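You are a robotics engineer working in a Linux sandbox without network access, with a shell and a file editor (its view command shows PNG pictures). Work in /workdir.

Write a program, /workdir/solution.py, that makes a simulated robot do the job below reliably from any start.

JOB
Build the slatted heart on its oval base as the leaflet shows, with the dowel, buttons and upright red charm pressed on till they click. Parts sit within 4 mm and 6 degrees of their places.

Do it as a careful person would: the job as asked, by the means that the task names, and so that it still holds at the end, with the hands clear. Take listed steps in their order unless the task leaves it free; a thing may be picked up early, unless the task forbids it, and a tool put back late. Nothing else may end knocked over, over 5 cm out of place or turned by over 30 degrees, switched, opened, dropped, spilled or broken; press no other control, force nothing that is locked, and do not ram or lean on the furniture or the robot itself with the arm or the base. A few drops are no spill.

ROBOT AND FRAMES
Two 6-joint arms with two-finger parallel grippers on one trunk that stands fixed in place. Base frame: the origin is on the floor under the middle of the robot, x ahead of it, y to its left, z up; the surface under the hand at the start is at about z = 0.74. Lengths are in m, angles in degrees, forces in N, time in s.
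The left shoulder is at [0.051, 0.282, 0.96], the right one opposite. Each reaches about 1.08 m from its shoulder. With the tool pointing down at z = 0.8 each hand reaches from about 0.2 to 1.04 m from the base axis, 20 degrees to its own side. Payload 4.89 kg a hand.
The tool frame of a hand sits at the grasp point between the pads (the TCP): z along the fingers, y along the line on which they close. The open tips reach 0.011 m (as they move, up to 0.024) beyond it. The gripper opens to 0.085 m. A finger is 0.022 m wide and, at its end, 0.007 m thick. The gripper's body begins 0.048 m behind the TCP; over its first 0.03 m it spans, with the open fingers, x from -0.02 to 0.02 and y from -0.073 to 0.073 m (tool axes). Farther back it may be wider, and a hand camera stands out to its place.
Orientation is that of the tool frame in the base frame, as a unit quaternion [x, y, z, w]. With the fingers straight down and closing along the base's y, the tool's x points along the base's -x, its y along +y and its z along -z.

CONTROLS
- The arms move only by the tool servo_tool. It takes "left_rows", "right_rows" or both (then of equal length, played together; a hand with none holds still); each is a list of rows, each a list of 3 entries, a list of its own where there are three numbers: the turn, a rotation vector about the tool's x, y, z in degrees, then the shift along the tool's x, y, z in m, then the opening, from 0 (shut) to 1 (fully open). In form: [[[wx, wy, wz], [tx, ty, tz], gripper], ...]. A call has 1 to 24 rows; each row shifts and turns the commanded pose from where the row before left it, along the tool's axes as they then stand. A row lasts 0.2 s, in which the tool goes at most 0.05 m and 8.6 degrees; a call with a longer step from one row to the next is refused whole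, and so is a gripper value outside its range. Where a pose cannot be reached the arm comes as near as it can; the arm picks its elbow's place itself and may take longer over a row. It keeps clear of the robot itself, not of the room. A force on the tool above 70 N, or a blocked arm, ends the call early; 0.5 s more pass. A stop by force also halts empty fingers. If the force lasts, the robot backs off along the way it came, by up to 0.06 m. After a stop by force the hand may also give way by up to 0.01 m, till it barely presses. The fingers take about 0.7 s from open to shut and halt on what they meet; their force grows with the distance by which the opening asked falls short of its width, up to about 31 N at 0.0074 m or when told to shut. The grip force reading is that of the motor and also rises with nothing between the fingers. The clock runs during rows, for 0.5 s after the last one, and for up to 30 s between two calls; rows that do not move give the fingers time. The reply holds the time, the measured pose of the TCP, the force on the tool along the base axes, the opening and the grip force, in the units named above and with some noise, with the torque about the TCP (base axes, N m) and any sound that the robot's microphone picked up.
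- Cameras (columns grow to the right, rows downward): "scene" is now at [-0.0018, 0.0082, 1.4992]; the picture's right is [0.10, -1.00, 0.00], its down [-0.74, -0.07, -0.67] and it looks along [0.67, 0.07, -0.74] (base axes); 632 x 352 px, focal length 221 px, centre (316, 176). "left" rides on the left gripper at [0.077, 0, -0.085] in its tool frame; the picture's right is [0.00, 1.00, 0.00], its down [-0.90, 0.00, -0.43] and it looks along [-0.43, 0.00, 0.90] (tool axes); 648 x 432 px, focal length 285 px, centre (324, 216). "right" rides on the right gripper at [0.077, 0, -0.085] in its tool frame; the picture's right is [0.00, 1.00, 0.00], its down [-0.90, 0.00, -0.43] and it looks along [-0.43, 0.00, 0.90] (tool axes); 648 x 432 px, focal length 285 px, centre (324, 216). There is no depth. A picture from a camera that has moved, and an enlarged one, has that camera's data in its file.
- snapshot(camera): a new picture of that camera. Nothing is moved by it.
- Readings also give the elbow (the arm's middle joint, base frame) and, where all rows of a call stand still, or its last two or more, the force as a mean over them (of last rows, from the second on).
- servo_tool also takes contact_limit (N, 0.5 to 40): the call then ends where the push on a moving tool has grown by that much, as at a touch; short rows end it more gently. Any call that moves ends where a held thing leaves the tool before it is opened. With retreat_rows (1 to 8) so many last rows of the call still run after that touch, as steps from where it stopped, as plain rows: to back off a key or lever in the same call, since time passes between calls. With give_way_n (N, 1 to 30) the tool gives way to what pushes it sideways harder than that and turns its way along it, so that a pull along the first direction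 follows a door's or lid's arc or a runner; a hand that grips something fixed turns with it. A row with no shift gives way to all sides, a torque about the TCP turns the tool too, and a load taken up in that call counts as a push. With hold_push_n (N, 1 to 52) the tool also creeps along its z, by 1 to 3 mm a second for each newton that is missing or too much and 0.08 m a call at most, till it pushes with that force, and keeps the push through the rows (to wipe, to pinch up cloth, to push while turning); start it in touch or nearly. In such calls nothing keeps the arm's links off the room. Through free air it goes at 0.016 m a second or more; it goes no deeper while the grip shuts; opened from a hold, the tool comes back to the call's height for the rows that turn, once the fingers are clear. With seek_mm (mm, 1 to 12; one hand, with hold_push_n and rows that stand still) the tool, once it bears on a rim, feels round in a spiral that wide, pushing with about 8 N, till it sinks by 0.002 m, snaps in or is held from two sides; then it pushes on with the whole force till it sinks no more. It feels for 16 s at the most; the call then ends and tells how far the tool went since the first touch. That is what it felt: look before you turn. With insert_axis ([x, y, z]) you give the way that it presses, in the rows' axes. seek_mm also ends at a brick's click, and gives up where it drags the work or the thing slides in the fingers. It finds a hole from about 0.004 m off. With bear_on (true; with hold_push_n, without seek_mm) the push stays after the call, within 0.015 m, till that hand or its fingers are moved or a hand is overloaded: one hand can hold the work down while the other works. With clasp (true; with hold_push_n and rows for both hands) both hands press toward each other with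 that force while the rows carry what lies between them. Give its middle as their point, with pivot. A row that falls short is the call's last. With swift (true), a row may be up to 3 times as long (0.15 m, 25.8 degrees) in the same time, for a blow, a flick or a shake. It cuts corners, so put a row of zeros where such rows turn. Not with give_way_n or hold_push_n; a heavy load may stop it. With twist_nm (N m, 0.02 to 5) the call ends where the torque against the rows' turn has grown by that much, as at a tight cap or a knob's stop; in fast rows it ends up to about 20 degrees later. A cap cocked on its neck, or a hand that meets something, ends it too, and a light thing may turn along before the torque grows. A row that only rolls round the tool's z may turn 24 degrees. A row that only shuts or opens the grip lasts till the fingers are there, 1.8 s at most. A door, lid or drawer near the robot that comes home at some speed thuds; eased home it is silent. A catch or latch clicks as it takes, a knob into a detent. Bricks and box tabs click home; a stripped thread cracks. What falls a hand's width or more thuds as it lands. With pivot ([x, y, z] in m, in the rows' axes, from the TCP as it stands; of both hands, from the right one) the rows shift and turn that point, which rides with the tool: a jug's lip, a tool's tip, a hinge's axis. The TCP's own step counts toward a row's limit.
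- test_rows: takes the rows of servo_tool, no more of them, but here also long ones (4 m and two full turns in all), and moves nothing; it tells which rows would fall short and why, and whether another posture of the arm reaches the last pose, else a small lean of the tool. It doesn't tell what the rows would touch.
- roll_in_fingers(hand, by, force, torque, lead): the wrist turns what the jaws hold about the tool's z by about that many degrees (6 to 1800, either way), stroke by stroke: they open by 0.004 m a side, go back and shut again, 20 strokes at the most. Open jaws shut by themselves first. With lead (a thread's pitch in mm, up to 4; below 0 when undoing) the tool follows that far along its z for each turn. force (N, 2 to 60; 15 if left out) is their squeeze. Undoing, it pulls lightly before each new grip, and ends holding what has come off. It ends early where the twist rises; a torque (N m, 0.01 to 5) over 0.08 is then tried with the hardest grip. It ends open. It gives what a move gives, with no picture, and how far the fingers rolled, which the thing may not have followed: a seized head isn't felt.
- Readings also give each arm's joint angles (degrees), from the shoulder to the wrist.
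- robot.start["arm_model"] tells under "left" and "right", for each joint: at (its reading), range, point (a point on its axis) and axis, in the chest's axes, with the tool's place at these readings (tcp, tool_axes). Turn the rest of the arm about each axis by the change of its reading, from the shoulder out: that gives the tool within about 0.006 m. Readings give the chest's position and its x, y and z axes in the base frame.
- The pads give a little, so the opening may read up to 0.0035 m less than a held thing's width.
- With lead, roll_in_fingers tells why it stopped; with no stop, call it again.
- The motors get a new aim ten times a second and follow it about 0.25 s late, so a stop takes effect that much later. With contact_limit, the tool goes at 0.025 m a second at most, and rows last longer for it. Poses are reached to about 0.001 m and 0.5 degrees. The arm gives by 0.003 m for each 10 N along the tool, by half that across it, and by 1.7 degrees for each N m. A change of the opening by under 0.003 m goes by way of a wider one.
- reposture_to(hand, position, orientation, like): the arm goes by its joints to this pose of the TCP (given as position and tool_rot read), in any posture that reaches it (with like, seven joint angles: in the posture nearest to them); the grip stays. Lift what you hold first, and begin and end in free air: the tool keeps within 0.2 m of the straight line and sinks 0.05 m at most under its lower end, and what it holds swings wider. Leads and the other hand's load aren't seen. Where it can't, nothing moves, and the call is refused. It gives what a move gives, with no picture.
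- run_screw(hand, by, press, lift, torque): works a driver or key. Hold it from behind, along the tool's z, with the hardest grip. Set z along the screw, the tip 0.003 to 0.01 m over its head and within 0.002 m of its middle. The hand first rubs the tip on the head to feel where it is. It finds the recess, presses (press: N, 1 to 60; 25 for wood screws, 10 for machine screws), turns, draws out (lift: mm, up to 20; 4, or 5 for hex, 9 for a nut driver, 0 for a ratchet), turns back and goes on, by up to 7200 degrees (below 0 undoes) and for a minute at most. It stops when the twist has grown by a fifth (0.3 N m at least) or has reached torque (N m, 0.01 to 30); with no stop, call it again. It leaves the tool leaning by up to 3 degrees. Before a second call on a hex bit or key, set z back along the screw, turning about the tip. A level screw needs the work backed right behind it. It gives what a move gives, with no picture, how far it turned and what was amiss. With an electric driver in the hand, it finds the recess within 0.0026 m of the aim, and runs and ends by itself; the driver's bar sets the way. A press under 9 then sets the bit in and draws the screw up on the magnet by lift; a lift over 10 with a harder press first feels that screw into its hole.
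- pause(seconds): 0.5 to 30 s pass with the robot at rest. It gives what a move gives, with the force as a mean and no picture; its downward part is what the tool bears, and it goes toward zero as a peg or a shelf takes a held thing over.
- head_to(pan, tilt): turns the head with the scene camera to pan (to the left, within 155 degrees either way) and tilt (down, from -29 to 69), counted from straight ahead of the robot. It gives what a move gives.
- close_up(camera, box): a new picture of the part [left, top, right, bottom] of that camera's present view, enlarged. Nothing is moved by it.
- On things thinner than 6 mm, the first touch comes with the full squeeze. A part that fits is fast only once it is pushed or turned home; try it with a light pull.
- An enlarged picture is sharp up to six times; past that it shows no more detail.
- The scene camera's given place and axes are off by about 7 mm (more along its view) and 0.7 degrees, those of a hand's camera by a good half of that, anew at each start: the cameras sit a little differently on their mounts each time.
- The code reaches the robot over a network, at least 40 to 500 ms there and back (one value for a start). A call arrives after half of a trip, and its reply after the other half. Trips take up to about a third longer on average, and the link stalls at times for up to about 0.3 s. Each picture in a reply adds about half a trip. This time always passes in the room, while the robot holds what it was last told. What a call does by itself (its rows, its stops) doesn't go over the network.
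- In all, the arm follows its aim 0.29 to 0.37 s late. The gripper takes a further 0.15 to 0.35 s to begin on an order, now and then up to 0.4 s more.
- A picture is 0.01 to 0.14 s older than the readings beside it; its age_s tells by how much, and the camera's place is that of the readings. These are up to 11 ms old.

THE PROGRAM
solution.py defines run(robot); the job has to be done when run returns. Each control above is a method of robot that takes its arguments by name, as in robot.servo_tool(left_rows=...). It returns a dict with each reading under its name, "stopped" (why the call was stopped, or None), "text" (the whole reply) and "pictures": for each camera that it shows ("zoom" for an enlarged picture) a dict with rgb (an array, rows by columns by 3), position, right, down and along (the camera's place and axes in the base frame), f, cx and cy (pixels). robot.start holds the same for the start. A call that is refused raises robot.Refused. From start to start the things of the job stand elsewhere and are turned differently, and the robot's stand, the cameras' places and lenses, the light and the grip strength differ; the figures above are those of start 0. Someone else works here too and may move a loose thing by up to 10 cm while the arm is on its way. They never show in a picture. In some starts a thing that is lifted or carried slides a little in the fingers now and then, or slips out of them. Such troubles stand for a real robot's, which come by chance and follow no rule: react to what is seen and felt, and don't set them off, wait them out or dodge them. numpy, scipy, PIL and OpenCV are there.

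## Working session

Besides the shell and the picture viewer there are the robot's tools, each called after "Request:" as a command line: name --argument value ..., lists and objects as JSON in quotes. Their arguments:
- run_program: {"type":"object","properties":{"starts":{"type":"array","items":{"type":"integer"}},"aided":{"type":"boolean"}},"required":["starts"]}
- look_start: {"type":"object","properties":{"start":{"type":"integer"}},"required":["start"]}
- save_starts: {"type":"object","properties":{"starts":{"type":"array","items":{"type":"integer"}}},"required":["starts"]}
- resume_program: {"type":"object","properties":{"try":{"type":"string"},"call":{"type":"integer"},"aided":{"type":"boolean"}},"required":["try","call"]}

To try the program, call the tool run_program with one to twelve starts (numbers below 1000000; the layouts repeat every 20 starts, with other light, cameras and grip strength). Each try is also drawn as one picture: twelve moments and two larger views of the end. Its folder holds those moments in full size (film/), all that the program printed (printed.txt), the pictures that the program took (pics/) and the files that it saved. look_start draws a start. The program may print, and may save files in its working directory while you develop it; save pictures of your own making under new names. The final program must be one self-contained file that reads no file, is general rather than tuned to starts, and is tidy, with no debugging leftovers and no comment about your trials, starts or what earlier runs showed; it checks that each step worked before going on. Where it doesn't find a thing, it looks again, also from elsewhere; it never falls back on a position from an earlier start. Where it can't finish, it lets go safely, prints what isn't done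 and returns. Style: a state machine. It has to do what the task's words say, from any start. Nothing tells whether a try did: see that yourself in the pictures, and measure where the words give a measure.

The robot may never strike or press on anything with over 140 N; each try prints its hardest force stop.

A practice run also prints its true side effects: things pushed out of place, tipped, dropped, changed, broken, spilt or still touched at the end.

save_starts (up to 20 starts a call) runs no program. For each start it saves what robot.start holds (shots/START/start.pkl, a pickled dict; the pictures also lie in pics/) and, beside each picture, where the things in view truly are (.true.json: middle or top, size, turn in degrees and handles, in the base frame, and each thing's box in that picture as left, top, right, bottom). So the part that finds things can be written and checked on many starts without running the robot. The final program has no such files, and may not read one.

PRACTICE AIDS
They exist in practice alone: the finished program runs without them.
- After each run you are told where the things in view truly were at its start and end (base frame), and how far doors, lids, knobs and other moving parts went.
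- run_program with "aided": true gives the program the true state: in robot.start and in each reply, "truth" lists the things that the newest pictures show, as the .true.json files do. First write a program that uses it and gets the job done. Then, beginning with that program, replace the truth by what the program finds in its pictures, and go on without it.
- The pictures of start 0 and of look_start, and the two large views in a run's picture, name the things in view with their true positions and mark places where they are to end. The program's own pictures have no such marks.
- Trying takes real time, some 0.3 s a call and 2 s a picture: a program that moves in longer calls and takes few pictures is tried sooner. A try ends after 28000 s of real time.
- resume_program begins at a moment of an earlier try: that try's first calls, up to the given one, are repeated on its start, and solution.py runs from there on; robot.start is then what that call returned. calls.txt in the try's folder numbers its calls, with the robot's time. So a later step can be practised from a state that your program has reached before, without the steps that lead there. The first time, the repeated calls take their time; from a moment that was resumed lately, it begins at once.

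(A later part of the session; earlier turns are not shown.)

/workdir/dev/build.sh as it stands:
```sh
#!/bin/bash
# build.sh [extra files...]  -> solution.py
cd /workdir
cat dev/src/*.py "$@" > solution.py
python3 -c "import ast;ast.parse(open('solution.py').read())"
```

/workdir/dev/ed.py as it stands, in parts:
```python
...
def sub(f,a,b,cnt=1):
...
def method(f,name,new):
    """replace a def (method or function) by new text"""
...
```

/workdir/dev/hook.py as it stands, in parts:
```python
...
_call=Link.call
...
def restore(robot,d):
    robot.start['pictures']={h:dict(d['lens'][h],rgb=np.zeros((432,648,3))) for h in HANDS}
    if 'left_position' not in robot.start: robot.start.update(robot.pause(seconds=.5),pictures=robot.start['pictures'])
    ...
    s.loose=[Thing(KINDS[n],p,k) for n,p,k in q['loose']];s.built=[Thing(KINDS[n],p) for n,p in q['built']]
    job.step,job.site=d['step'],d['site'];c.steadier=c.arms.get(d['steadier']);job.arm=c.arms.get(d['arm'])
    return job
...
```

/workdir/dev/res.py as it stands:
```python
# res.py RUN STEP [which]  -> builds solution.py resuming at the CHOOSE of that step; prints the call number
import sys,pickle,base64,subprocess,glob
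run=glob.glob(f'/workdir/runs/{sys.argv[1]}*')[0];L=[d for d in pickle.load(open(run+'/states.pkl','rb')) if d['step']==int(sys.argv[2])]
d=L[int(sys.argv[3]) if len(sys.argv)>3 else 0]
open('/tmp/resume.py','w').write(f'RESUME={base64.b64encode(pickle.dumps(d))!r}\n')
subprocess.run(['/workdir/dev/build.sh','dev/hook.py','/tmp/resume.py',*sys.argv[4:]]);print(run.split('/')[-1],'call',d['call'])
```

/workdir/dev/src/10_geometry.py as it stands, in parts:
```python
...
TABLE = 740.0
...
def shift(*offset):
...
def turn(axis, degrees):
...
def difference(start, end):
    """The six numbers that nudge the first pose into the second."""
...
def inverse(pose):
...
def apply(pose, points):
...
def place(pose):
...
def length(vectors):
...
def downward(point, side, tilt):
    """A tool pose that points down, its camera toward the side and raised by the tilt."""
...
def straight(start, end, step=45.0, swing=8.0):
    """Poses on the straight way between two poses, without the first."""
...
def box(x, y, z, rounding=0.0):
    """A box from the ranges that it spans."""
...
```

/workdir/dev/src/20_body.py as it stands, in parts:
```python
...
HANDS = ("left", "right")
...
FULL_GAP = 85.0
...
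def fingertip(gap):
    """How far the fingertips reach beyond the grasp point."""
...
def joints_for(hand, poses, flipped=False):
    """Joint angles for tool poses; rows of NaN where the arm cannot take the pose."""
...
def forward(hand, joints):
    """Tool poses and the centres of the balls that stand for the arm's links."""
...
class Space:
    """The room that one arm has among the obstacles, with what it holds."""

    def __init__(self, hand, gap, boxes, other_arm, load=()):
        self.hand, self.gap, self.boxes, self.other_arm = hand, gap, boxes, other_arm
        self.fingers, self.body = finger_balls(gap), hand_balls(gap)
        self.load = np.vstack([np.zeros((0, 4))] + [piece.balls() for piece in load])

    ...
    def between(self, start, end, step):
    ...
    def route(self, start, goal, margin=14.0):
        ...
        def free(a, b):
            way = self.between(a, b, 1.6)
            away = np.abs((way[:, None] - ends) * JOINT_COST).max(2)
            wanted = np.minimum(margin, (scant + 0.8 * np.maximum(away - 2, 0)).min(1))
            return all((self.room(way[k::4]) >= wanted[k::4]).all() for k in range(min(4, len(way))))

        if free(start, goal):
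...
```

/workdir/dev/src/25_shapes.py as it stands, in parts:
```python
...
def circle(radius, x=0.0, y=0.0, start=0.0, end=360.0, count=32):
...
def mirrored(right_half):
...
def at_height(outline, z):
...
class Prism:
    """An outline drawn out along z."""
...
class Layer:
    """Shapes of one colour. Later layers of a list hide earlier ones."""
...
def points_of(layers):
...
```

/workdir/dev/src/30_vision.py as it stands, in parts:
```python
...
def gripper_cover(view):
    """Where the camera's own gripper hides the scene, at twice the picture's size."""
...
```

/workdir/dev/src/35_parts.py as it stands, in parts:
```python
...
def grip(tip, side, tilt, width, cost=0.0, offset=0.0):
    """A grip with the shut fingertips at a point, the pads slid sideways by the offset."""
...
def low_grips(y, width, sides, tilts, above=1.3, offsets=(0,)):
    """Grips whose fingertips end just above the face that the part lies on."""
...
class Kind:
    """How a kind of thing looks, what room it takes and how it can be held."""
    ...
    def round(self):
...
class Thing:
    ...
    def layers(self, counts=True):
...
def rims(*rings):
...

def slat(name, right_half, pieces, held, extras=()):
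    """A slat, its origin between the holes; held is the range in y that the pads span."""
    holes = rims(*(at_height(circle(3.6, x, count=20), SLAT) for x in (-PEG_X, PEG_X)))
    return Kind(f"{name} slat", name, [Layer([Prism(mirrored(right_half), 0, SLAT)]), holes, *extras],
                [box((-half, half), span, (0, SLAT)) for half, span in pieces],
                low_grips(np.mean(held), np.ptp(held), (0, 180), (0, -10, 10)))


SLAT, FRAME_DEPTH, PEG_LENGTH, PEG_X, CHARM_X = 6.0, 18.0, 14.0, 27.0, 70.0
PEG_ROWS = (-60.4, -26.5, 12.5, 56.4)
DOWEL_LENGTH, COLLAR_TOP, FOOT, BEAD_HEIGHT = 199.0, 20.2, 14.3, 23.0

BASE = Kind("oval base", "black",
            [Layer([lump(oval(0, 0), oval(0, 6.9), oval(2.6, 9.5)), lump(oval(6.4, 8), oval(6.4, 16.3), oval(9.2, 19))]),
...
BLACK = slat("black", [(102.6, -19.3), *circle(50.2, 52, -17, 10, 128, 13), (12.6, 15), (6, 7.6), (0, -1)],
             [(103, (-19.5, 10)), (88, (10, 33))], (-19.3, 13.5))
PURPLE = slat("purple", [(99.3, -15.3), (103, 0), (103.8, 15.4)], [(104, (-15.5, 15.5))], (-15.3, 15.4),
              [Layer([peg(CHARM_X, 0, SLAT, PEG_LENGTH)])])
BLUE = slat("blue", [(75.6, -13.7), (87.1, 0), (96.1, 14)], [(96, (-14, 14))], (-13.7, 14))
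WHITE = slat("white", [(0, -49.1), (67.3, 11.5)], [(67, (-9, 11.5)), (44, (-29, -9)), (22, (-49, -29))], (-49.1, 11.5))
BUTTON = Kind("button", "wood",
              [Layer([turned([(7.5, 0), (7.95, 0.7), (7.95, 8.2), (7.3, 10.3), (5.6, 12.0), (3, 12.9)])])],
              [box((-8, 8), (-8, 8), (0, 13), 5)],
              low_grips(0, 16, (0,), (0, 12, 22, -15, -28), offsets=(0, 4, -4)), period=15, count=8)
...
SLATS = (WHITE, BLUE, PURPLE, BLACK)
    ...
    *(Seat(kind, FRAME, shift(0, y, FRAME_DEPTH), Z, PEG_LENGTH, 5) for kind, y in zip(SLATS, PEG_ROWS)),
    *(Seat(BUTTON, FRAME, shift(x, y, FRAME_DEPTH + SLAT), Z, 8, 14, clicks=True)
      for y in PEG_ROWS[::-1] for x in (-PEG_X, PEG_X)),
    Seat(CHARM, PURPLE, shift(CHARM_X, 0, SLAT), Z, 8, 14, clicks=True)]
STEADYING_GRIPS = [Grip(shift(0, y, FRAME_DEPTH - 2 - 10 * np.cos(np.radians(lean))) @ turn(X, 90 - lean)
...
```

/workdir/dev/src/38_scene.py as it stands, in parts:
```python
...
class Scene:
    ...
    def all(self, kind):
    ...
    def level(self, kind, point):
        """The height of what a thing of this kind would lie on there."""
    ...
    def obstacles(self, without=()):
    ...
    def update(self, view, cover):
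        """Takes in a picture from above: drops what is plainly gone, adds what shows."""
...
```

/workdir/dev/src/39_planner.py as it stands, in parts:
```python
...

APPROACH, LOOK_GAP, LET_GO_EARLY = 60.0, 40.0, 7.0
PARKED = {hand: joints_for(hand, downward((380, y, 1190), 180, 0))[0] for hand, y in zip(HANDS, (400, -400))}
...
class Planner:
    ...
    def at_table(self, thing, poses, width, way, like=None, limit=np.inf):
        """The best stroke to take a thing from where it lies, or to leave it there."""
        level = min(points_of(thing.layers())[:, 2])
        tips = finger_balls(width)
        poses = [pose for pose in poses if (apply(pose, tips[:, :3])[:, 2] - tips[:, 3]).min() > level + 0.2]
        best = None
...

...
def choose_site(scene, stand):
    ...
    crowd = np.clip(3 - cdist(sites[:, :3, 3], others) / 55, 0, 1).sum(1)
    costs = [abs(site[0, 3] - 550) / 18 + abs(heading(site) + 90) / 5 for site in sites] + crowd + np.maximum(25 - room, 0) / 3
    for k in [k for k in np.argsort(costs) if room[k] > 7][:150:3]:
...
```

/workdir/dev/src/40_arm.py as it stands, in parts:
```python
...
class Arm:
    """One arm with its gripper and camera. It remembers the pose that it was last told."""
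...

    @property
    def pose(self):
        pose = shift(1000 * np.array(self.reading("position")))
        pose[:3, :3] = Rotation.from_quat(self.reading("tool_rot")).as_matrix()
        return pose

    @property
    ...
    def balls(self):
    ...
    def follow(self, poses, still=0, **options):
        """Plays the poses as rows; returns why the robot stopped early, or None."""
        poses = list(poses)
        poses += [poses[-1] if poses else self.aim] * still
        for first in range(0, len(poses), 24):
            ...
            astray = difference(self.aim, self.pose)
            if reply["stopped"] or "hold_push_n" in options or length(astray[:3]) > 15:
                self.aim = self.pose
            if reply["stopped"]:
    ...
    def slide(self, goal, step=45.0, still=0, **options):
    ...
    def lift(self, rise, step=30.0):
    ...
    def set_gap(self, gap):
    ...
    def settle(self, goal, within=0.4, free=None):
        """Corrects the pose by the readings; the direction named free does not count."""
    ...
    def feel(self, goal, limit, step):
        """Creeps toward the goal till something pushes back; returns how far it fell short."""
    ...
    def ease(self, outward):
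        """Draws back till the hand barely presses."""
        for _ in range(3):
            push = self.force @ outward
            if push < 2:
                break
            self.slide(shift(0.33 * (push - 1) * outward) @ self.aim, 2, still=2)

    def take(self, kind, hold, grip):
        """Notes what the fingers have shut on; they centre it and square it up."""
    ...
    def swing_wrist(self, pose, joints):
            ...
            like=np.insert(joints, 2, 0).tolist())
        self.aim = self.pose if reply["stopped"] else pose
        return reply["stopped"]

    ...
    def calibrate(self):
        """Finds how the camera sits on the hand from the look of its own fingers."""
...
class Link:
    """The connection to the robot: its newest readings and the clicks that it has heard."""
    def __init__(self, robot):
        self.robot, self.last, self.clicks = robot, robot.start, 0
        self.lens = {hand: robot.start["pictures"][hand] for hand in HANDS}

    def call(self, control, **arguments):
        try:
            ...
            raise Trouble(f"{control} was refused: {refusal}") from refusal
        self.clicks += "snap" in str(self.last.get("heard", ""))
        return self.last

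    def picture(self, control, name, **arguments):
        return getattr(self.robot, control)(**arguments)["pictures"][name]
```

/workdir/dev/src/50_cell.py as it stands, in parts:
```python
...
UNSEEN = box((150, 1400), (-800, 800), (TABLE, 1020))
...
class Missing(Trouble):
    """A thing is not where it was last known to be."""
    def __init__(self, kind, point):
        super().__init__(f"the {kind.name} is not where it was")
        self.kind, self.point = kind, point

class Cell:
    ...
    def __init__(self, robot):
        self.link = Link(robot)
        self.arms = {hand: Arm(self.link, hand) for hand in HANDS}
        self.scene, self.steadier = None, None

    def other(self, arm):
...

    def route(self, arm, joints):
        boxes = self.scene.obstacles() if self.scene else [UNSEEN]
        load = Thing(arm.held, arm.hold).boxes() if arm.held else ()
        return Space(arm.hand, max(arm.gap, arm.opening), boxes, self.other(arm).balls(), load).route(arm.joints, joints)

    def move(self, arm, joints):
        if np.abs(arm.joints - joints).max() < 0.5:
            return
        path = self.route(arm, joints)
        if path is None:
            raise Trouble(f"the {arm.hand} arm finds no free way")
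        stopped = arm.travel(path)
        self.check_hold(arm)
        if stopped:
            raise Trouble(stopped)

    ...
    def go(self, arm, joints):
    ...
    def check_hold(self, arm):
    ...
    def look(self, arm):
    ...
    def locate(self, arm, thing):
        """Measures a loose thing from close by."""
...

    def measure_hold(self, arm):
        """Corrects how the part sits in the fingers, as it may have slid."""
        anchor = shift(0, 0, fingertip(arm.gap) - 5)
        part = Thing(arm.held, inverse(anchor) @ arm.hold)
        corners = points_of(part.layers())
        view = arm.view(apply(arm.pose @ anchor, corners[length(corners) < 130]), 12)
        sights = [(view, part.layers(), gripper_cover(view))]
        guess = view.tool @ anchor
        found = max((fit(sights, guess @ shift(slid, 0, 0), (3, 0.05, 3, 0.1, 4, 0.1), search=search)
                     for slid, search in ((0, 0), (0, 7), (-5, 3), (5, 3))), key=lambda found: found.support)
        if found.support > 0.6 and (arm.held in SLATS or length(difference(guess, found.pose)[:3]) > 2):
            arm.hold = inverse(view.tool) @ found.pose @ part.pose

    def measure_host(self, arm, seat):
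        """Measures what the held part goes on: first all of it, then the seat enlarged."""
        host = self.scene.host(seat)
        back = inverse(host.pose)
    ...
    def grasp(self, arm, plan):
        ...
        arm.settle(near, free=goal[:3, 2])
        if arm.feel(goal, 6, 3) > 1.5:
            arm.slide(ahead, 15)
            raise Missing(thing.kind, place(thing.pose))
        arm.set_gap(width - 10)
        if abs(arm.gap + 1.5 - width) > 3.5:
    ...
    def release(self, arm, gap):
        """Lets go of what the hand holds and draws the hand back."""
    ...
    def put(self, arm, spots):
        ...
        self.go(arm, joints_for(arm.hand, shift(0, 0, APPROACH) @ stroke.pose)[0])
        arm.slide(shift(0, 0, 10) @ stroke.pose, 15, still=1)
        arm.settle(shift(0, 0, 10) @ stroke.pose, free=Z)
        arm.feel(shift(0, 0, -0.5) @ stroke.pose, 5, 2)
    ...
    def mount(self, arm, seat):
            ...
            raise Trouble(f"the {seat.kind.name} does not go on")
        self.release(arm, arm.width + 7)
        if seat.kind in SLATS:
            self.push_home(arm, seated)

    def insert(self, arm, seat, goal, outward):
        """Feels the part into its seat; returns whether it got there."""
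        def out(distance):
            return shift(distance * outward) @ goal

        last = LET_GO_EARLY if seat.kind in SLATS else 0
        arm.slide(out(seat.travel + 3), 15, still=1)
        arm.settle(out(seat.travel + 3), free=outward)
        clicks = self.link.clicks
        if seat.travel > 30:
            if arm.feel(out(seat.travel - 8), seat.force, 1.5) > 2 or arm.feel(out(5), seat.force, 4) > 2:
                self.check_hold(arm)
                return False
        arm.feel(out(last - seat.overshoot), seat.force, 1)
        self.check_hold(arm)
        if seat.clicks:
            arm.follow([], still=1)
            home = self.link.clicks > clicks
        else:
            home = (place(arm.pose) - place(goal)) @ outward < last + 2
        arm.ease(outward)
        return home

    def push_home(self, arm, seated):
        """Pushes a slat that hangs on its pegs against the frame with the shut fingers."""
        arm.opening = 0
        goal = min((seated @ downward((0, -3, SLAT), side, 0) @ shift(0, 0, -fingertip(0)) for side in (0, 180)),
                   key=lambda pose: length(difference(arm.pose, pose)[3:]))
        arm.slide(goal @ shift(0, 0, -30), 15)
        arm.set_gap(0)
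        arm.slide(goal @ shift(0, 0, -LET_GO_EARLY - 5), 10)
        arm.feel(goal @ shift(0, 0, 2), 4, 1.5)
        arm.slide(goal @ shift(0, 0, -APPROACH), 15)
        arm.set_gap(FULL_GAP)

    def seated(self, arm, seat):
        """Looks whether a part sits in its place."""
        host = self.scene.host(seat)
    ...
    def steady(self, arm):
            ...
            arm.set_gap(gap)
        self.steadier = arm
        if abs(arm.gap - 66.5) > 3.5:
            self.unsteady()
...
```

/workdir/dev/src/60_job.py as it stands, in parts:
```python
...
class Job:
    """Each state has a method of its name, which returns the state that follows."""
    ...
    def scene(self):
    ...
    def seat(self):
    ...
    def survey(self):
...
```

```bash
cd /workdir; cat > dev/x2.py <<'E'
KEEP=False
_ofit=_fit
def run(robot):
    global fit
    fit=_ofit
    Link.call=lambda s,c,**k:_call(s,c,**k)
    job=Job(robot);c=job.cell;a=c.arms['left'];c.search=lambda *k:None
    job.calibrate();job.survey()
    kind=PURPLE;home=None
    for name,above in(('shallow',1.3),('deep',-4.5))*3:
      try:
        th=c.scene.all(kind)[0]
        G=[g for g in low_grips(0.05,30.7,(0,180),(0,),above=above) if not np.isnan(joints_for('left',th.pose@g.pose)).any()]
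        g=G[0]
        a.opening=42;c.go(a,joints_for('left',th.pose@g.pose@shift(0,0,-60))[0]);c.locate(a,th)
        g=min(low_grips(0.05,30.7,(0,180),(0,),above=above),key=lambda k:length(difference(a.pose,th.pose@k.pose)[3:]))
        goal=th.pose@g.pose
        if home is None: home=goal
        a.slide(goal@shift(0,0,-20),15,still=1);short=a.feel(goal,6,3);a.set_gap(20.7)
        a.take(kind,inverse(a.pose)@th.pose,g);h0=a.hold;c.scene.loose.remove(th);o=[f'short {short:.1f}']
        a.lift(25,6);P=a.aim;lost=False
        A,B=shift(-20,-15,10)@P@turn(Z,10),shift(20,15,10)@P@turn(Z,-10)
        for k in range(3):
            rows=straight(P,A,36,6.5)+(straight(A,B,36,6.5)+straight(B,A,36,6.5))*3+straight(A,P,36,6.5)
            t0=c.link.last['time'];st=a.follow(rows)
            if st: o.append(f'LOST after {c.link.last["time"]-t0:.1f}s');lost=True;break
            c.measure_hold(a);o.append(str(difference(h0,a.hold)[[0,2,4]].round(1)))
        print('RES',name,*o,'t',c.link.last['time'])
        if not lost: a.slide(home@shift(0,0,-5),8);a.feel(home,4,2)
        a.held=None;a.set_gap(42);a.slide(goal@shift(0,0,-200),30);c.scene.update(*c.look(a))
      except Exception as e:
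        print('RES',name,'err',e);a.held=None;a.opening=60;a.slide(a.aim@shift(0,0,-60),30);c.scene.update(*c.look(a))
E
dev/build.sh dev/hook.py dev/x2.py
```

```text
(no output)
```

Request:
run_program --starts '[0,20,8,9]'

```text
start 0: the program ran to its end; ended at 300 s after 152 calls; force stops 0; side effects: none; picture: runs/022_start0/film.png
truly, at the start (base frame, m): oval base middle [0.709, 0.045, 0.749], turned 173.0 degrees; large bead middle [0.658, -0.363, 0.757], turned -70.0 degrees; large bead middle [0.863, -0.278, 0.752], turned 15.0 degrees; large bead middle [0.517, -0.05, 0.752], turned 122.0 degrees; batten frame middle [0.715, -0.169, 0.761], turned 73.0 degrees; white slat middle [0.766, 0.333, 0.756], turned -95.0 degrees; blue slat middle [0.631, 0.345, 0.756], turned -95.0 degrees; purple slat middle [0.692, 0.339, 0.76], turned -95.0 degrees; black slat middle [0.561, 0.351, 0.756], turned -95.0 degrees; square dowel middle [0.8, -0.34, 0.844], turned -90.0 degrees; wooden button middle [0.864, -0.043, 0.747], turned 93.0 degrees; wooden button middle [0.56, -0.322, 0.752], turned -54.0 degrees; wooden button middle [0.733, -0.398, 0.747], turned -170.0 degrees; wooden button middle [0.948, -0.344, 0.747], turned -29.0 degrees; wooden button middle [0.826, -0.219, 0.752], turned -159.0 degrees; wooden button middle [0.589, -0.014, 0.747], turned -173.0 degrees
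truly, at the end (base frame, m): oval base middle [0.709, 0.045, 0.749], turned 173.0 degrees; large bead middle [0.658, -0.363, 0.757], turned -70.0 degrees; large bead middle [0.863, -0.278, 0.752], turned 15.0 degrees; large bead middle [0.517, -0.05, 0.752], turned 122.0 degrees; batten frame middle [0.715, -0.169, 0.761], turned 73.0 degrees; white slat middle [0.766, 0.333, 0.756], turned -95.0 degrees; blue slat middle [0.631, 0.345, 0.756], turned -95.0 degrees; purple slat middle [0.692, 0.34, 0.76], turned -95.0 degrees; black slat middle [0.561, 0.351, 0.756], turned -95.0 degrees; square dowel middle [0.8, -0.34, 0.844], turned -90.0 degrees; wooden button middle [0.56, -0.322, 0.752], turned -54.0 degrees; wooden button middle [0.733, -0.398, 0.747], turned -170.0 degrees; wooden button middle [0.948, -0.344, 0.747], turned -29.0 degrees; wooden button middle [0.826, -0.219, 0.752], turned -159.0 degrees; wooden button middle [0.589, -0.014, 0.747], turned -173.0 degrees; wooden button middle [0.605, -0.143, 0.752], turned 151.0 degrees
== calibrate step 0 #0 t0.0 cpu1
== survey step 0 #6 t31.5 cpu2
RES shallow short -0.4 [ 0.2  0.7 -0.2] [-0.1  0.6 -0.2] [-0.2  0.5 -0.3] t 85.5
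RES deep short -0.2 [ 0.3  0.3 -0.4] [ 0.4  0.4 -0.4] [ 0.4  0.4 -0.4] t 127.1
RES shallow short -1.2 [ 0.5  0.6 -0.3] [ 0.5 -1.6 -0.3] [ 0.4 -1.6 -0.3] t 168.7
RES deep short 0.1 [ 0.4 -1.6 -0.2] [ 0.5 -1.6 -0.2] [ 0.3 -5.4 -0.2] t 210.1
RES shallow short 0.3 [ 0.2  0.5 -0.3] [-0.2  0.4 -0.3] [-0.3  0.4 -0.4] t 251.5
RES deep short -0.3 [ 0.1  0.3 -0.4] [ 0.   0.3 -0.4] [ 0.2  0.3 -0.4] t 292.8

start 20: the program ran to its end; ended at 303 s after 152 calls; force stops 0; side effects: none; picture: runs/022_start20/film.png
truly, at the start (base frame, m): oval base middle [0.709, 0.045, 0.749], turned 173.0 degrees; large bead middle [0.658, -0.363, 0.757], turned -70.0 degrees; large bead middle [0.863, -0.278, 0.752], turned 15.0 degrees; large bead middle [0.517, -0.05, 0.752], turned 122.0 degrees; batten frame middle [0.715, -0.169, 0.761], turned 73.0 degrees; white slat middle [0.766, 0.333, 0.756], turned -95.0 degrees; blue slat middle [0.631, 0.345, 0.756], turned -95.0 degrees; purple slat middle [0.692, 0.339, 0.76], turned -95.0 degrees; black slat middle [0.561, 0.351, 0.756], turned -95.0 degrees; square dowel middle [0.8, -0.34, 0.844], turned -90.0 degrees; wooden button middle [0.864, -0.043, 0.747], turned 93.0 degrees; wooden button middle [0.56, -0.322, 0.752], turned -54.0 degrees; wooden button middle [0.948, -0.344, 0.747], turned -29.0 degrees; wooden button middle [0.826, -0.219, 0.752], turned -159.0 degrees; wooden button middle [0.589, -0.014, 0.747], turned -173.0 degrees; wooden button middle [0.605, -0.143, 0.752], turned 151.0 degrees
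truly, at the end (base frame, m): oval base middle [0.709, 0.045, 0.749], turned 173.0 degrees; large bead middle [0.658, -0.363, 0.757], turned -70.0 degrees; large bead middle [0.863, -0.278, 0.752], turned 15.0 degrees; large bead middle [0.517, -0.05, 0.752], turned 122.0 degrees; batten frame middle [0.715, -0.169, 0.761], turned 73.0 degrees; white slat middle [0.766, 0.333, 0.756], turned -95.0 degrees; blue slat middle [0.631, 0.345, 0.756], turned -95.0 degrees; purple slat middle [0.693, 0.339, 0.76], turned -95.0 degrees; black slat middle [0.561, 0.351, 0.756], turned -95.0 degrees; square dowel middle [0.8, -0.34, 0.844], turned -90.0 degrees; wooden button middle [0.56, -0.322, 0.752], turned -54.0 degrees; wooden button middle [0.733, -0.398, 0.747], turned -170.0 degrees; wooden button middle [0.948, -0.344, 0.747], turned -29.0 degrees; wooden button middle [0.826, -0.219, 0.752], turned -159.0 degrees; wooden button middle [0.589, -0.014, 0.747], turned -173.0 degrees; wooden button middle [0.605, -0.143, 0.752], turned 151.0 degrees
== calibrate step 0 #0 t0.0 cpu1
== survey step 0 #6 t32.3 cpu2
RES shallow short 0.3 [-0.   0.4 -0.6] [-0.2  0.4 -0.6] [-0.1  0.4 -0.5] t 86.4
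RES deep short -0.2 [ 0.1  0.3 -0.5] [ 0.1  0.3 -0.5] [ 0.1  0.3 -0.5] t 128.0
RES shallow short -0.6 [-0.4  0.3 -0.5] [-0.4  0.4 -0.5] [-0.4  0.4 -0.4] t 169.4
RES deep short -0.5 [ 0.2  0.3 -0.4] [ 0.2  0.3 -0.4] [ 0.2  0.3 -0.4] t 211.5
RES shallow short -0.6 [-0.   0.4 -0.5] [ 0.   0.4 -0.4] [-0.   0.4 -0.4] t 253.6
RES deep short -0.7 [-0.1  0.3 -0.6] [-0.1  0.3 -0.5] [-0.   0.3 -0.5] t 295.3

start 8: the program ran to its end; ended at 263 s after 145 calls; force stops 0; side effects: none; picture: runs/022_start8/film.png
truly, at the start (base frame, m): oval base middle [0.602, 0.046, 0.749], turned -89.0 degrees; large bead middle [0.797, -0.206, 0.752], turned -33.0 degrees; large bead middle [0.618, -0.458, 0.752], turned 4.0 degrees; large bead middle [0.553, -0.323, 0.757], turned -117.0 degrees; batten frame middle [0.615, -0.212, 0.761], turned 82.0 degrees; white slat middle [0.625, 0.351, 0.756], turned -95.0 degrees; blue slat middle [0.434, 0.074, 0.743], turned -144.0 degrees; purple slat middle [0.517, 0.331, 0.76], turned 97.0 degrees; black slat middle [0.42, 0.367, 0.756], turned -95.0 degrees; square dowel middle [0.65, -0.34, 0.844], turned -90.0 degrees; wooden button middle [0.517, -0.245, 0.752], turned 82.0 degrees; wooden button middle [0.568, -0.442, 0.747], turned -57.0 degrees; wooden button middle [0.675, -0.291, 0.752], turned 108.0 degrees; wooden button middle [0.589, -0.074, 0.747], turned 65.0 degrees; wooden button middle [0.629, -0.096, 0.747], turned -36.0 degrees; red heart charm middle [0.47, -0.189, 0.751], turned 61.0 degrees
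truly, at the end (base frame, m): oval base middle [0.602, 0.046, 0.749], turned -89.0 degrees; large bead middle [0.797, -0.206, 0.752], turned -33.0 degrees; large bead middle [0.618, -0.458, 0.752], turned 4.0 degrees; large bead middle [0.553, -0.323, 0.757], turned -117.0 degrees; batten frame middle [0.615, -0.212, 0.761], turned 82.0 degrees; white slat middle [0.625, 0.351, 0.756], turned -95.0 degrees; blue slat middle [0.434, 0.074, 0.743], turned -144.0 degrees; purple slat middle [0.515, 0.332, 0.76], turned 97.0 degrees; black slat middle [0.42, 0.367, 0.756], turned -95.0 degrees; square dowel middle [0.65, -0.34, 0.844], turned -90.0 degrees; wooden button middle [0.517, -0.245, 0.752], turned 82.0 degrees; wooden button middle [0.568, -0.442, 0.747], turned -57.0 degrees; wooden button middle [0.675, -0.291, 0.752], turned 108.0 degrees; wooden button middle [0.589, -0.074, 0.747], turned 65.0 degrees; wooden button middle [0.411, -0.346, 0.752], turned 43.0 degrees; wooden button middle [0.452, -0.353, 0.752], turned 134.0 degrees
== calibrate step 0 #0 t0.0 cpu1
== survey step 0 #6 t28.5 cpu2
RES shallow short 0.1 [ 0.5  0.4 -0.5] LOST after 2.5s t 66.8
RES deep short 2.9 [-0.1  0.2 -0.6] [-0.1  0.3 -0.5] [-0.1  0.3 -0.5] t 102.1
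RES shallow short -0.6 [ 0.1  0.3 -0.5] [ 0.1  0.3 -0.5] [ 0.1  0.3 -0.5] t 140.6
RES deep short 2.9 [ 0.7 -2.1 -0.6] [ 0.4 -2.3 -0.7] [ 0.4 -2.3 -0.7] t 179.1
RES shallow short -0.7 [ 0.3  0.2 -0.5] [ 0.2 -1.8 -0.4] [ 0.3 -1.8 -0.4] t 217.6
RES deep short 2.8 [ 0.   0.4 -0.4] [ 0.2  0.5 -0.4] [ 0.1  0.5 -0.4] t 256.1

start 9: the program ran to its end; ended at 282 s after 153 calls; force stops 0; side effects: none; picture: runs/022_start9/film.png
truly, at the start (base frame, m): oval base middle [0.723, 0.022, 0.749], turned 78.0 degrees; large bead middle [0.614, -0.239, 0.757], turned -67.0 degrees; large bead middle [0.68, -0.337, 0.757], turned -100.0 degrees; large bead middle [0.548, -0.106, 0.752], turned -9.0 degrees; batten frame middle [0.525, 0.056, 0.756], turned -104.0 degrees; white slat middle [0.714, 0.296, 0.756], turned -95.0 degrees; blue slat middle [0.579, 0.309, 0.756], turned -95.0 degrees; purple slat middle [0.639, 0.303, 0.76], turned -95.0 degrees; black slat middle [0.509, 0.315, 0.756], turned -95.0 degrees; square dowel middle [0.75, -0.39, 0.844], turned -90.0 degrees; wooden button middle [0.722, -0.212, 0.752], turned -34.0 degrees; wooden button middle [0.764, -0.14, 0.747], turned 175.0 degrees; wooden button middle [0.633, -0.121, 0.747], turned -104.0 degrees; wooden button middle [0.852, -0.248, 0.747], turned -121.0 degrees; wooden button middle [0.529, -0.195, 0.752], turned 135.0 degrees; wooden button middle [0.69, -0.412, 0.752], turned 164.0 degrees
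truly, at the end (base frame, m): oval base middle [0.723, 0.022, 0.749], turned 78.0 degrees; large bead middle [0.614, -0.239, 0.757], turned -67.0 degrees; large bead middle [0.68, -0.337, 0.757], turned -100.0 degrees; large bead middle [0.548, -0.106, 0.752], turned -9.0 degrees; batten frame middle [0.525, 0.056, 0.756], turned -104.0 degrees; white slat middle [0.714, 0.296, 0.756], turned -95.0 degrees; blue slat middle [0.579, 0.309, 0.756], turned -95.0 degrees; purple slat middle [0.64, 0.303, 0.76], turned -95.0 degrees; black slat middle [0.509, 0.315, 0.756], turned -95.0 degrees; square dowel middle [0.75, -0.39, 0.844], turned -90.0 degrees; wooden button middle [0.722, -0.212, 0.752], turned -34.0 degrees; wooden button middle [0.464, -0.079, 0.747], turned -147.0 degrees; wooden button middle [0.633, -0.121, 0.747], turned -104.0 degrees; wooden button middle [0.852, -0.248, 0.747], turned -121.0 degrees; wooden button middle [0.529, -0.195, 0.752], turned 135.0 degrees; wooden button middle [0.69, -0.412, 0.752], turned 164.0 degrees
== calibrate step 0 #0 t0.0 cpu1
== survey step 0 #6 t29.8 cpu2
RES shallow short -1.0 [ 0.2  0.4 -0.4] [ 0.2  0.4 -0.4] [ 0.2  0.4 -0.4] t 81.8
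RES deep short -0.5 [-0.4  0.3 -0.4] [-0.4  0.3 -0.5] [-0.4  0.3 -0.5] t 120.8
RES shallow short -0.5 [-0.7  0.7 -0.5] [-0.4  0.8 -0.4] [-0.4  0.8 -0.4] t 159.1
RES deep short -1.2 [-0.4  0.2 -0.5] [-0.4  0.2 -0.5] [-0.4  0.2 -0.5] t 197.6
RES shallow short -1.7 [-0.3  0.7 -0.3] [-0.2  0.7 -0.4] [-0.3  0.7 -0.4] t 236.1
RES deep short -1.4 [-0.4  0.5 -0.5] [-0.4  0.5 -0.5] [-0.4  0.5 -0.5] t 275.4
```

```bash
cd /workdir; python3 - <<'E'
import sys;sys.path.insert(0,'dev')
from ed import *
method('35','low_grips','''def low_grips(y, width, sides, tilts, above=1.3, offsets=(0,), x=0.0, cost=0.0):
    """Grips whose fingertips end this far above the face that the part lies on."""
    return [grip((x, y, above + (10 - offset * np.sign(tilt)) * np.sin(np.radians(abs(tilt)))), side, tilt, width,
                 cost + abs(tilt) / 5 + abs(offset) / 2, -offset)
            for side in sides for tilt in tilts for offset in offsets]
''')
method('35','slat','''def slat(name, right_half, pieces, held, extras=()):
    """A slat, its origin between the holes. Held lists the places (x, lowest y, highest y)
    where the pads can span it; between the rails they can reach past its back."""
    holes = rims(*(at_height(circle(3.6, x, count=20), SLAT) for x in (-PEG_X, PEG_X)))
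    grips = []
    for x, *span in held:
        across = np.mean(span), np.ptp(span), (0, 180)
        grips += low_grips(*across, (0,), -DEEP_GRIP, (0,) if x else (0, -2, 2, -4, 4), x, abs(x) / 12)
        grips += low_grips(*across, (-12, 12), -DEEP_GRIP, x=x, cost=2 + abs(x) / 12)
        grips += [] if x else low_grips(*across, (0, -10, 10, -22, 22), 0.8, cost=SHALLOW_COST)
    return Kind(f"{name} slat", name, [Layer([Prism(mirrored(right_half), 0, SLAT)]), holes, *extras],
                [box((-half, half), span, (0, SLAT)) for half, span in pieces], grips)
''')
sub('35',"PEG_ROWS = ","DEEP_GRIP, SHALLOW_COST = 4.0, 25.0\nPEG_ROWS = ")
sub('35',"(88, (10, 33))], (-19.3, 13.5))","(88, (10, 33))], [(0, -19.3, 13.5), (-52, -19.3, 33.2), (52, -19.3, 33.2)])")
sub('35',"[(104, (-15.5, 15.5))], (-15.3, 15.4),\n              [","[(104, (-15.5, 15.5))],\n              [(x, -15.3, 15.4) for x in (0, -44, 44)], [")
sub('35',"[(96, (-14, 14))], (-13.7, 14))","[(96, (-14, 14))], [(x, -13.7, 14) for x in (0, -44, 44)])")
sub('35',"(22, (-49, -29))], (-49.1, 11.5))","(22, (-49, -29))], [(0, -49.1, 11.5)])")
sub('35','''    @property
    def overshoot(self):
        """How far past the seat the hand aims, as the arms give under the push."""
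        return self.force / 2 if self.clicks else 0

''','')
sub('35',"self.kind, self" if False else "Z, 8, 14, clicks=True)\n      for","Z, 8, 25, clicks=True)\n      for")
sub('35',"Z, 8, 14, clicks=True)]","Z, 8, 25, clicks=True)]")
sub('39',"APPROACH, LOOK_GAP, LET_GO_EARLY = 60.0, 40.0, 7.0","APPROACH, LOOK_GAP = 60.0, 40.0")
sub('39',"last = LET_GO_EARLY if seat.kind in SLATS else 0","last = DEEP_GRIP + SLAT + 3 if seat.kind in SLATS else 0")
sub('39',"        level = min(points_of(thing.layers())[:, 2])\n","        level = self.scene.level(BUTTON, place(thing.pose))\n")
sub('39',"costs = [abs(site[0, 3] - 550) / 18","ideal = max(550, scene.low[0] + 120)\n    costs = [abs(site[0, 3] - ideal) / 18")
# routes that keep a load over the table
sub('20',"def __init__(self, hand, gap, boxes, other_arm, load=()):\n        self.hand, self.gap, self.boxes, self.other_arm = hand, gap, boxes, other_arm\n",
 "def __init__(self, hand, gap, boxes, other_arm, load=()):\n        self.hand, self.gap, self.boxes, self.other_arm = hand, gap, boxes, other_arm\n        self.fence = None\n")
sub('20','''            way = self.between(a, b, 1.6)
''','''            way = self.between(a, b, 1.6)
            points = forward(self.hand, way)[0][:, :3, 3]
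            if self.fence is not None and ((points < self.fence[0]) | (points > self.fence[1])).any():
                return False
''')
sub('40','''        poses = list(poses)
''','''        poses = list(poses)
''')
sub('40','''            if reply["stopped"] or "hold_push_n" in options or length(astray[:3]) > 15:
''','''            if "hold_push_n" in options or length(astray[:3]) > 15:
''')
sub('40','''        self.aim = self.pose if reply["stopped"] else pose
''','''        self.aim = self.pose if reply["stopped"] else pose
''')
sub('40','''        self.lens = {hand: robot.start["pictures"][hand] for hand in HANDS}
''','''        self.lens = {hand: robot.start["pictures"][hand] for hand in HANDS}
        self.arms = {hand: Arm(self, hand) for hand in HANDS}
''')
sub('40','''        self.clicks += "snap" in str(self.last.get("heard", ""))
''','''        self.clicks += "snap" in str(self.last.get("heard", ""))
        if self.last["stopped"]:
            for arm in self.arms.values():
                arm.aim = arm.pose
''')
sub('50',"        self.arms = {hand: Arm(self.link, hand) for hand in HANDS}\n        self.scene, self.steadier = None, None","        self.arms = self.link.arms\n        self.scene, self.steadier, self.steady_pose = None, None, None")
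method('50','route','''    def route(self, arm, joints):
        """A free way to the posture; with a load, if possible one that stays over the table."""
        boxes = self.scene.obstacles() if self.scene else [UNSEEN]
        load = Thing(arm.held, arm.hold).boxes() if arm.held else ()
        space = Space(arm.hand, max(arm.gap, arm.opening), boxes, self.other(arm).balls(), load)
        if arm.held:
            ends = forward(arm.hand, [arm.joints, joints])[0][:, :3, 3]
            space.fence = (np.minimum(np.r_[self.scene.low + (40, 0), TABLE], ends.min(0) - 12),
                           np.maximum(np.r_[self.scene.high + (80, 0), TABLE + 340], ends.max(0) + 40))
            path = space.route(arm.joints, joints)
            if path:
                return path
            space.fence = None
        return space.route(arm.joints, joints)
''')
method('50','measure_hold','''    def measure_hold(self, arm):
        """Corrects how the part sits in the fingers, as it may have slid."""
        anchor = shift(0, 0, fingertip(arm.gap) - 5)
        part = Thing(arm.held, inverse(anchor) @ arm.hold)
        corners = points_of(part.layers())
        view = arm.view(apply(arm.pose @ anchor, corners[length(corners) < 130]), 10)
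        sights = [(view, part.layers(), gripper_cover(view))]
        guess = view.tool @ anchor
        best = fit(sights, guess, (3, 0.05, 3, 0.1, 1, 0.1))
        for slid in ((0, 0, 0), (0, 0, 5), (-5, 0, 0), (5, 0, 0)):
            if best.support < 0.92:
                found = fit(sights, guess @ shift(slid), (3, 0.05, 3, 0.1, 1, 0.1), search=5)
                best = found if found.support > best.support + 0.02 else best
        if best.support > 0.6:
            arm.hold = inverse(view.tool) @ best.pose @ part.pose
''')
sub('50','''        if arm.feel(goal, 6, 3) > 1.5:
            arm.slide(ahead, 15)
            raise Missing(thing.kind, place(thing.pose))
''','''        short = arm.feel(goal, 6, 3)
        if short > (DEEP_GRIP + 0.5 if thing.kind in SLATS and plan.grip.cost < SHALLOW_COST else 2):
            arm.slide(ahead, 15)
            raise Missing(thing.kind, place(thing.pose))
''')
sub('50',"shift(0, 0, 10) @ stroke.pose, 15, still=1)\n        arm.settle(shift(0, 0, 10)","shift(0, 0, 16) @ stroke.pose, 15, still=1)\n        arm.settle(shift(0, 0, 16)")
sub('50','''        for _ in range(3):
            self.measure_hold(arm)
''','''        for _ in range(3):
            if self.steadier:
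                self.steadier.settle(self.steady_pose, 2)
            self.measure_hold(arm)
''')
sub('50','''        self.release(arm, arm.width + 7)
        if seat.kind in SLATS:
            self.push_home(arm, seated)
''','''        if seat.kind in SLATS:
            self.push_home(arm, seated)
        else:
            self.release(arm, arm.width + 7)
''')
method('50','insert','''    def insert(self, arm, seat, goal, outward):
        """Feels the part into its seat; returns whether it got there."""
        def out(distance):
            return shift(distance * outward) @ goal

        last = 3.0 if seat.clicks else 0.3
        if seat.kind in SLATS:
            tips = apply(inverse(arm.hold), [(x, 0, fingertip(arm.gap)) for x in (-10, 10)])
            last = max(3.5 - tips[:, 2].min(), 4.0)
        arm.slide(out(seat.travel + 3), 15, still=1)
        arm.settle(out(seat.travel + 3), free=outward)
        clicks = self.link.clicks
        stages = [(seat.travel - 8, 1.5), (8, 4), (last, 1.5)] if seat.travel > 30 else [(last, 1)]
        entered = all(arm.feel(out(distance), 5, step) < 1.8 for distance, step in stages)
        self.check_hold(arm)
        if entered and seat.clicks:
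            for _ in range(9):
                if self.link.clicks > clicks or arm.force @ outward > seat.force:
                    break
                arm.slide(shift(-2 * outward) @ arm.aim, 1, still=2)
                print("press", arm.force, (place(arm.pose) - place(goal)) @ outward)
            entered = self.link.clicks > clicks
            arm.ease(outward)
        return entered
''')
method('50','push_home','''    def push_home(self, arm, seated):
        """Leaves a slat hanging on its pegs and pushes it against the frame with the shut fingers."""
        arm.held = None
        arm.set_gap(arm.gap + 3)
        arm.slide(arm.aim @ shift(0, 0, -15), 5)
        goal = min((seated @ downward((0, -3, SLAT), side, 0) @ shift(0, 0, -fingertip(0)) for side in (0, 180)),
                   key=lambda pose: length(difference(arm.pose, pose)[3:]))
        arm.slide(goal @ shift(0, 0, -30), 15)
        arm.set_gap(0)
        arm.slide(goal @ shift(0, 0, -13), 10)
        arm.feel(goal @ shift(0, 0, 1), 5, 1.5)
        arm.slide(goal @ shift(0, 0, -APPROACH), 15)
        arm.set_gap(FULL_GAP)
''')
sub('50',"        self.steadier = arm\n","        self.steadier, self.steady_pose = arm, arm.pose\n")
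sub('dev/hook.py',"job.arm=c.arms.get(d['arm'])","job.arm=c.arms.get(d['arm']);c.steady_pose=c.steadier and c.steadier.pose")
E
python3 dev/res.py 020 7 0
```

```text
020_start0 call 266
```

Request:
resume_program --try "020_start0" --call 266

```text
start 0: the program ran to its end; ended at 811 s after 176 calls; force stops 0; side effects: sh frame is still touched; picture: runs/023_start0/film.png
truly, at the start (base frame, m): oval base middle [0.709, 0.045, 0.749], turned 173.0 degrees; large bead middle [0.658, -0.363, 0.757], turned -70.0 degrees; large bead middle [0.863, -0.278, 0.752], turned 15.0 degrees; large bead middle [0.517, -0.05, 0.752], turned 122.0 degrees; batten frame middle [0.715, -0.169, 0.761], turned 73.0 degrees; white slat middle [0.766, 0.333, 0.756], turned -95.0 degrees; blue slat middle [0.631, 0.345, 0.756], turned -95.0 degrees; purple slat middle [0.692, 0.339, 0.76], turned -95.0 degrees; black slat middle [0.561, 0.351, 0.756], turned -95.0 degrees; square dowel middle [0.8, -0.34, 0.844], turned -90.0 degrees; wooden button middle [0.864, -0.043, 0.747], turned 93.0 degrees; wooden button middle [0.56, -0.322, 0.752], turned -54.0 degrees; wooden button middle [0.733, -0.398, 0.747], turned -170.0 degrees; wooden button middle [0.948, -0.344, 0.747], turned -29.0 degrees; wooden button middle [0.826, -0.219, 0.752], turned -159.0 degrees; wooden button middle [0.589, -0.014, 0.747], turned -173.0 degrees
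truly, at the end (base frame, m): oval base middle [0.551, 0.097, 0.749], turned 91.0 degrees; large bead middle [0.55, 0.097, 0.823], turned 104.0 degrees; batten frame middle [0.544, 0.097, 0.953], turned -90.0 degrees; white slat middle [0.539, 0.096, 0.874], turned -90.0 degrees; blue slat middle [0.537, 0.097, 0.926], turned -90.0 degrees; purple slat middle [0.529, 0.096, 0.965], turned -81.0 degrees; black slat middle [0.533, 0.097, 1.016], turned -80.0 degrees; wooden button middle [0.866, -0.047, 0.747], turned 95.0 degrees; wooden button middle [0.6, -0.221, 0.752], turned -68.0 degrees; wooden button middle [0.733, -0.398, 0.747], turned -170.0 degrees; wooden button middle [0.948, -0.344, 0.747], turned -29.0 degrees; wooden button middle [0.826, -0.219, 0.752], turned -158.0 degrees; wooden button middle [0.589, -0.014, 0.747], turned -173.0 degrees; wooden button middle [0.605, -0.143, 0.752], turned 151.0 degrees; wooden button middle [0.747, -0.473, 0.747], turned 60.0 degrees; red heart charm middle [0.726, -0.314, 0.751], turned -41.0 degrees
4 locate s0.64 d [ 5.02 -1.85  0.    0.    0.   -0.  ] at [ 573.2 -330.3  745. ]
   #377 t688.7 l n7 p [ 565.6 -325.8  776.6] F [0.3, -0.6, 0.2] g 0.0266    | o [558.5  97.3 970.4]
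Could not pick the next part up: the button is not where it was.
== recover step 9 #380 t693.9 cpu15
== choose step 9 #382 t696.2 cpu15
== fetch step 9 #382 t696.2 cpu16
  fit24 #384 locate s0.61 d [ 4.36 -2.22  0.   -0.    0.    0.  ] at [ 577.5 -332.6  745. ]
   #388 t706.9 l n7 p [ 571.  -329.   776.6] F [-0.5, 0.4, -0.7] g 0.0268    | o [558.5  97.2 970.4]
Could not pick the next part up: the button is not where it was.
== recover step 9 #391 t711.4 cpu16
== choose step 9 #393 t713.7 cpu17
== fetch step 9 #393 t713.7 cpu18
  fit25 #395 locate s0.61 d [ 6.87 -2.95  0.   -0.    0.    0.  ] at [ 584.4 -335.5  745. ]
   #402 t728.6 l n7 p [ 577.3 -331.2  775.1] F [0.2, -0.2, -0.2] g 0.0276    | o [558.5  97.3 970.4]
   #403 t730.3 l n1 p [ 576.8 -331.2  779. ] F [-0.3, -0.1, 1.3] g 0.0053  STOP row 1 (  the held thing left the tool; the commanded pose is now the | o [558.4  97.3 970.4]
Could not pick the next part up: the button is not where it was.
== recover step 9 #405 t733.5 cpu18
== choose step 9 #407 t735.7 cpu19
== fetch step 9 #407 t735.7 cpu20
  fit26 #409 locate s0.63 d [ 3.85 -1.79  0.    0.    0.   -0.  ] at [ 588.3 -337.3  745. ]
   #413 t746.7 l n7 p [ 581.7 -332.5  776.8] F [0.1, -0.2, -0.3] g 0.0265    | o [558.5  97.2 970.4]
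Could not pick the next part up: the button is not where it was.
== recover step 9 #416 t752.3 cpu20
== choose step 9 #418 t755.4 cpu20
== fetch step 9 #418 t755.4 cpu22
  fit27 #420 locate s0.60 d [ 4.5  -1.51  0.   -0.    0.   -0.  ] at [ 592.8 -338.8  745. ]
   #424 t767.1 l n7 p [ 587.8 -333.5  776. ] F [0.4, -0.7, 0.8] g 0.0273    | o [558.5  97.2 970.4]
== mount step 9 #427 t771.7 cpu22
   #428 t775.7 l n24 p [ 560.3 -169.7  847.1] F [-0.3, 0.8, 0.5] g 0.0064 thud STOP row 12   the held thing left the tool; the commanded pose is now the | o [558.3  97.6 970.3]
Could not put it in its place: the button is not where it was.
== recover step 9 #428 t775.7 cpu23
== choose step 9 #430 t779.0 cpu23
== fetch step 9 #430 t779.0 cpu26
  fit28 #434 locate s0.60 d [-1.57 -1.    0.    0.    0.   -0.  ] at [864.2 -43.  740. ]
   #439 t805.4 l n7 p [862.5 -35.6 771.4] F [0.8, 0.2, -0.1] g 0.0272    | o [558.6  97.1 970.3]
Could not pick the next part up: the button is not where it was.
== give_up step 9 #442 t810.7 cpu27
END step 9 calls 442 t 810.7
```

```bash
cd /workdir; head -62 runs/023_start0/printed.txt | cut -c1-150; ls runs/023_start0 | grep jpg | tr '\n' ' '
```

```text
== choose step 7 #266 t478.9 cpu0
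== fetch step 7 #266 t478.9 cpu1
  fit1 #272 locate s1.00 d [ 0.74 -0.51  0.    0.    0.    1.14] at [690.7 339.8 753. ]
  fit2 #272 locate s0.90 d [-0.84  0.41  0.   -0.   -0.    1.14] at [690.8 339.7 753. ]
   #279 t510.4 l n12 p [693.7 384.  773.2] F [0.2, 0.7, -0.6] g 0.042    | o [558.5  97.2 970.4]
== mount step 7 #282 t514.8 cpu2
  fit3 #287 measure_hold s0.91 d [-2.4  -0.03 -0.46 -0.    0.64 -0.17] at [483.4 142.1 964.7]
  fit4 #287 measure_hold s0.91 d [-2.4  -0.03 -0.47 -0.    0.63 -0.17] at [483.4 142.1 964.7]
  fit5 #287 measure_hold s0.91 d [-2.41 -0.03 -5.44 -0.    0.64 -0.17] at [483.5 142.2 964.7]
  fit6 #287 measure_hold s0.90 d [ 2.55 -0.03 -0.45 -0.    0.64 -0.17] at [483.5 142.2 964.7]
  fit7 #287 measure_hold s0.80 d [-3.47 -0.03 -0.36 -0.    0.94 -0.15] at [483.6 138.2 964.7]
  fit8 #288 measure_host s0.86 d [ 0.06  0.25  0.26 -0.22 -0.44  0.02] at [558.5  96.4 953.2]
  fit9 #289 measure_host s0.77 d [-0.06  0.34 -0.   -0.   -0.   -0.  ] at [558.5  96.5 953.5]
   #291 t536.5 l n10 p [513.8 138.8 965.6] F [-0.2, -0.1, -0.1] g 0.0312    | o [558.5  97.3 970.4]
   #297 t546.4 l n10 p [511.6  96.6 963.3] F [-1.4, -0.6, 0.0] g 0.0001    | o [558.6  97.2 970.4]
== check step 7 #299 t550.1 cpu4
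  fit10 #300 seated s0.95 d [-0.17 -1.54 -0.6  -3.39  0.24 -0.19] at [541.1  96.7 964.5]
The purple slat is in place.
== choose step 8 #300 t550.1 cpu4
== fetch step 8 #300 t550.1 cpu4
  fit11 #304 locate s0.95 d [ 1.15  0.53 -0.   -0.    0.    1.16] at [554.1 351.5 753. ]
   #310 t573.1 l n12 p [565.8 402.8 769.4] F [-1.0, -0.1, 0.0] g 0.0632    | o [558.5  97.2 970.4]
== mount step 8 #313 t577.4 cpu4
  fit12 #316 measure_hold s0.78 d [-0.47  0.03  0.1  -0.01 -0.12 -0.15] at [ 485.   149.2 1014.8]
  fit13 #316 measure_hold s0.78 d [-0.47  0.03  0.1  -0.01 -0.12 -0.15] at [ 485.   149.2 1014.8]
  fit14 #316 measure_hold s0.78 d [-0.48  0.03 -4.87 -0.01 -0.13 -0.15] at [ 485.   149.2 1014.8]
  fit15 #316 measure_hold s0.66 d [ 3.37  0.03  0.17  0.01  0.31 -0.1 ] at [ 485.1  148.  1014.8]
  fit16 #316 measure_hold s0.78 d [-5.46  0.03  0.09 -0.01 -0.11 -0.15] at [ 485.   149.2 1014.8]
  fit17 #317 measure_host s0.74 d [-0.64 -0.47 -0.04  0.34  0.33  0.03] at [558.6  97.1 953.1]
  fit18 #318 measure_host s0.69 d [ 0.31 -0.39  0.   -0.    0.    0.  ] at [558.6  96.8 952.7]
   #322 t597.0 l n10 p [ 515.2  150.  1015.7] F [-0.1, 0.1, 0.8] g 0.0529    | o [558.5  97.3 970.4]
   #328 t607.8 l n10 p [ 510.8   96.6 1006.4] F [-0.1, 0.9, 0.7] g 0.0    | o [558.5  97.2 970.4]
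== check step 8 #330 t611.7 cpu7
  fit19 #331 seated s0.89 d [-0.21  0.17 -0.89 -0.55 -0.1  -0.21] at [ 541.1   97.4 1009.1]
The black slat is in place.
== choose step 9 #331 t611.7 cpu7
== fetch step 9 #331 t611.7 cpu9
  fit20 #333 locate s0.61 d [ 0.56  0.21  0.    0.    0.   -0.  ] at [ 559.1 -321.3  745. ]
   #340 t628.8 l n7 p [ 552.3 -317.6  776.6] F [-0.2, 0.1, 0.6] g 0.0277    | o [558.5  97.2 970.4]
Could not pick the next part up: the button is not where it was.
== recover step 9 #343 t634.1 cpu9
== choose step 9 #345 t636.4 cpu9
== fetch step 9 #345 t636.4 cpu10
  fit21 #347 locate s0.56 d [ 2.69 -2.67  0.    0.    0.    0.  ] at [ 561.8 -324.   745. ]
   #353 t649.7 l n7 p [ 554.9 -320.3  775.9] F [-0.9, 0.2, 1.5] g 0.0266    | o [558.5  97.2 970.4]
Could not pick the next part up: the button is not where it was.
== recover step 9 #356 t654.6 cpu11
== choose step 9 #358 t657.0 cpu11
== fetch step 9 #358 t657.0 cpu12
  fit22 #360 locate s0.60 d [ 6.36 -4.49  0.    0.    0.    0.  ] at [ 568.2 -328.5  745. ]
   #367 t671.7 l n7 p [ 560.6 -323.4  775.9] F [-0.2, -0.8, 1.0] g 0.0271    | o [558.5  97.3 970.4]
Could not pick the next part up: the button is not where it was.
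== recover step 9 #370 t676.4 cpu12
== choose step 9 #372 t678.6 cpu13
== fetch step 9 #372 t678.6 cpu14
  fit23 #374 locate s0.64 d [ 5.02 -1.85  0.    0.    0.   -0.  ] at [ 573.2 -330.3  745. ]
   #377 t688.7 l n7 p [ 565.6 -325.8  776.6] F [0.3, -0.6, 0.2] g 0.0266    | o [558.5  97.3 970.4]
Could not pick the next part up: the button is not where it was.
== recover step 9 #380 t693.9 cpu15
== choose step 9 #382 t696.2 cpu15
== fetch step 9 #382 t696.2 cpu16
  fit24 #384 locate s0.61 d [ 4.36 -2.22  0.   -0.    0.    0.  ] at [ 577.5 -332.6  745. ]
f001_locate.jpg f002_locate.jpg f003_measure_hold.jpg f004_measure_hold.jpg f005_measure_hold.jpg f006_measure_hold.jpg f007_measure_hold.jpg f008_measure_host.jpg f009_measure_host.jpg f010_seated.jpg f011_locate.jpg f012_measure_hold.jpg f013_measure_hold.jpg f014_measure_hold.jpg f015_measure_hold.jpg f016_measure_hold.jpg f017_measure_host.jpg f018_measure_host.jpg f019_seated.jpg f020_locate.jpg f021_locate.jpg f022_locate.jpg f023_locate.jpg f024_locate.jpg f025_locate.jpg f026_locate.jpg f027_locate.jpg f028_locate.jpg 
```

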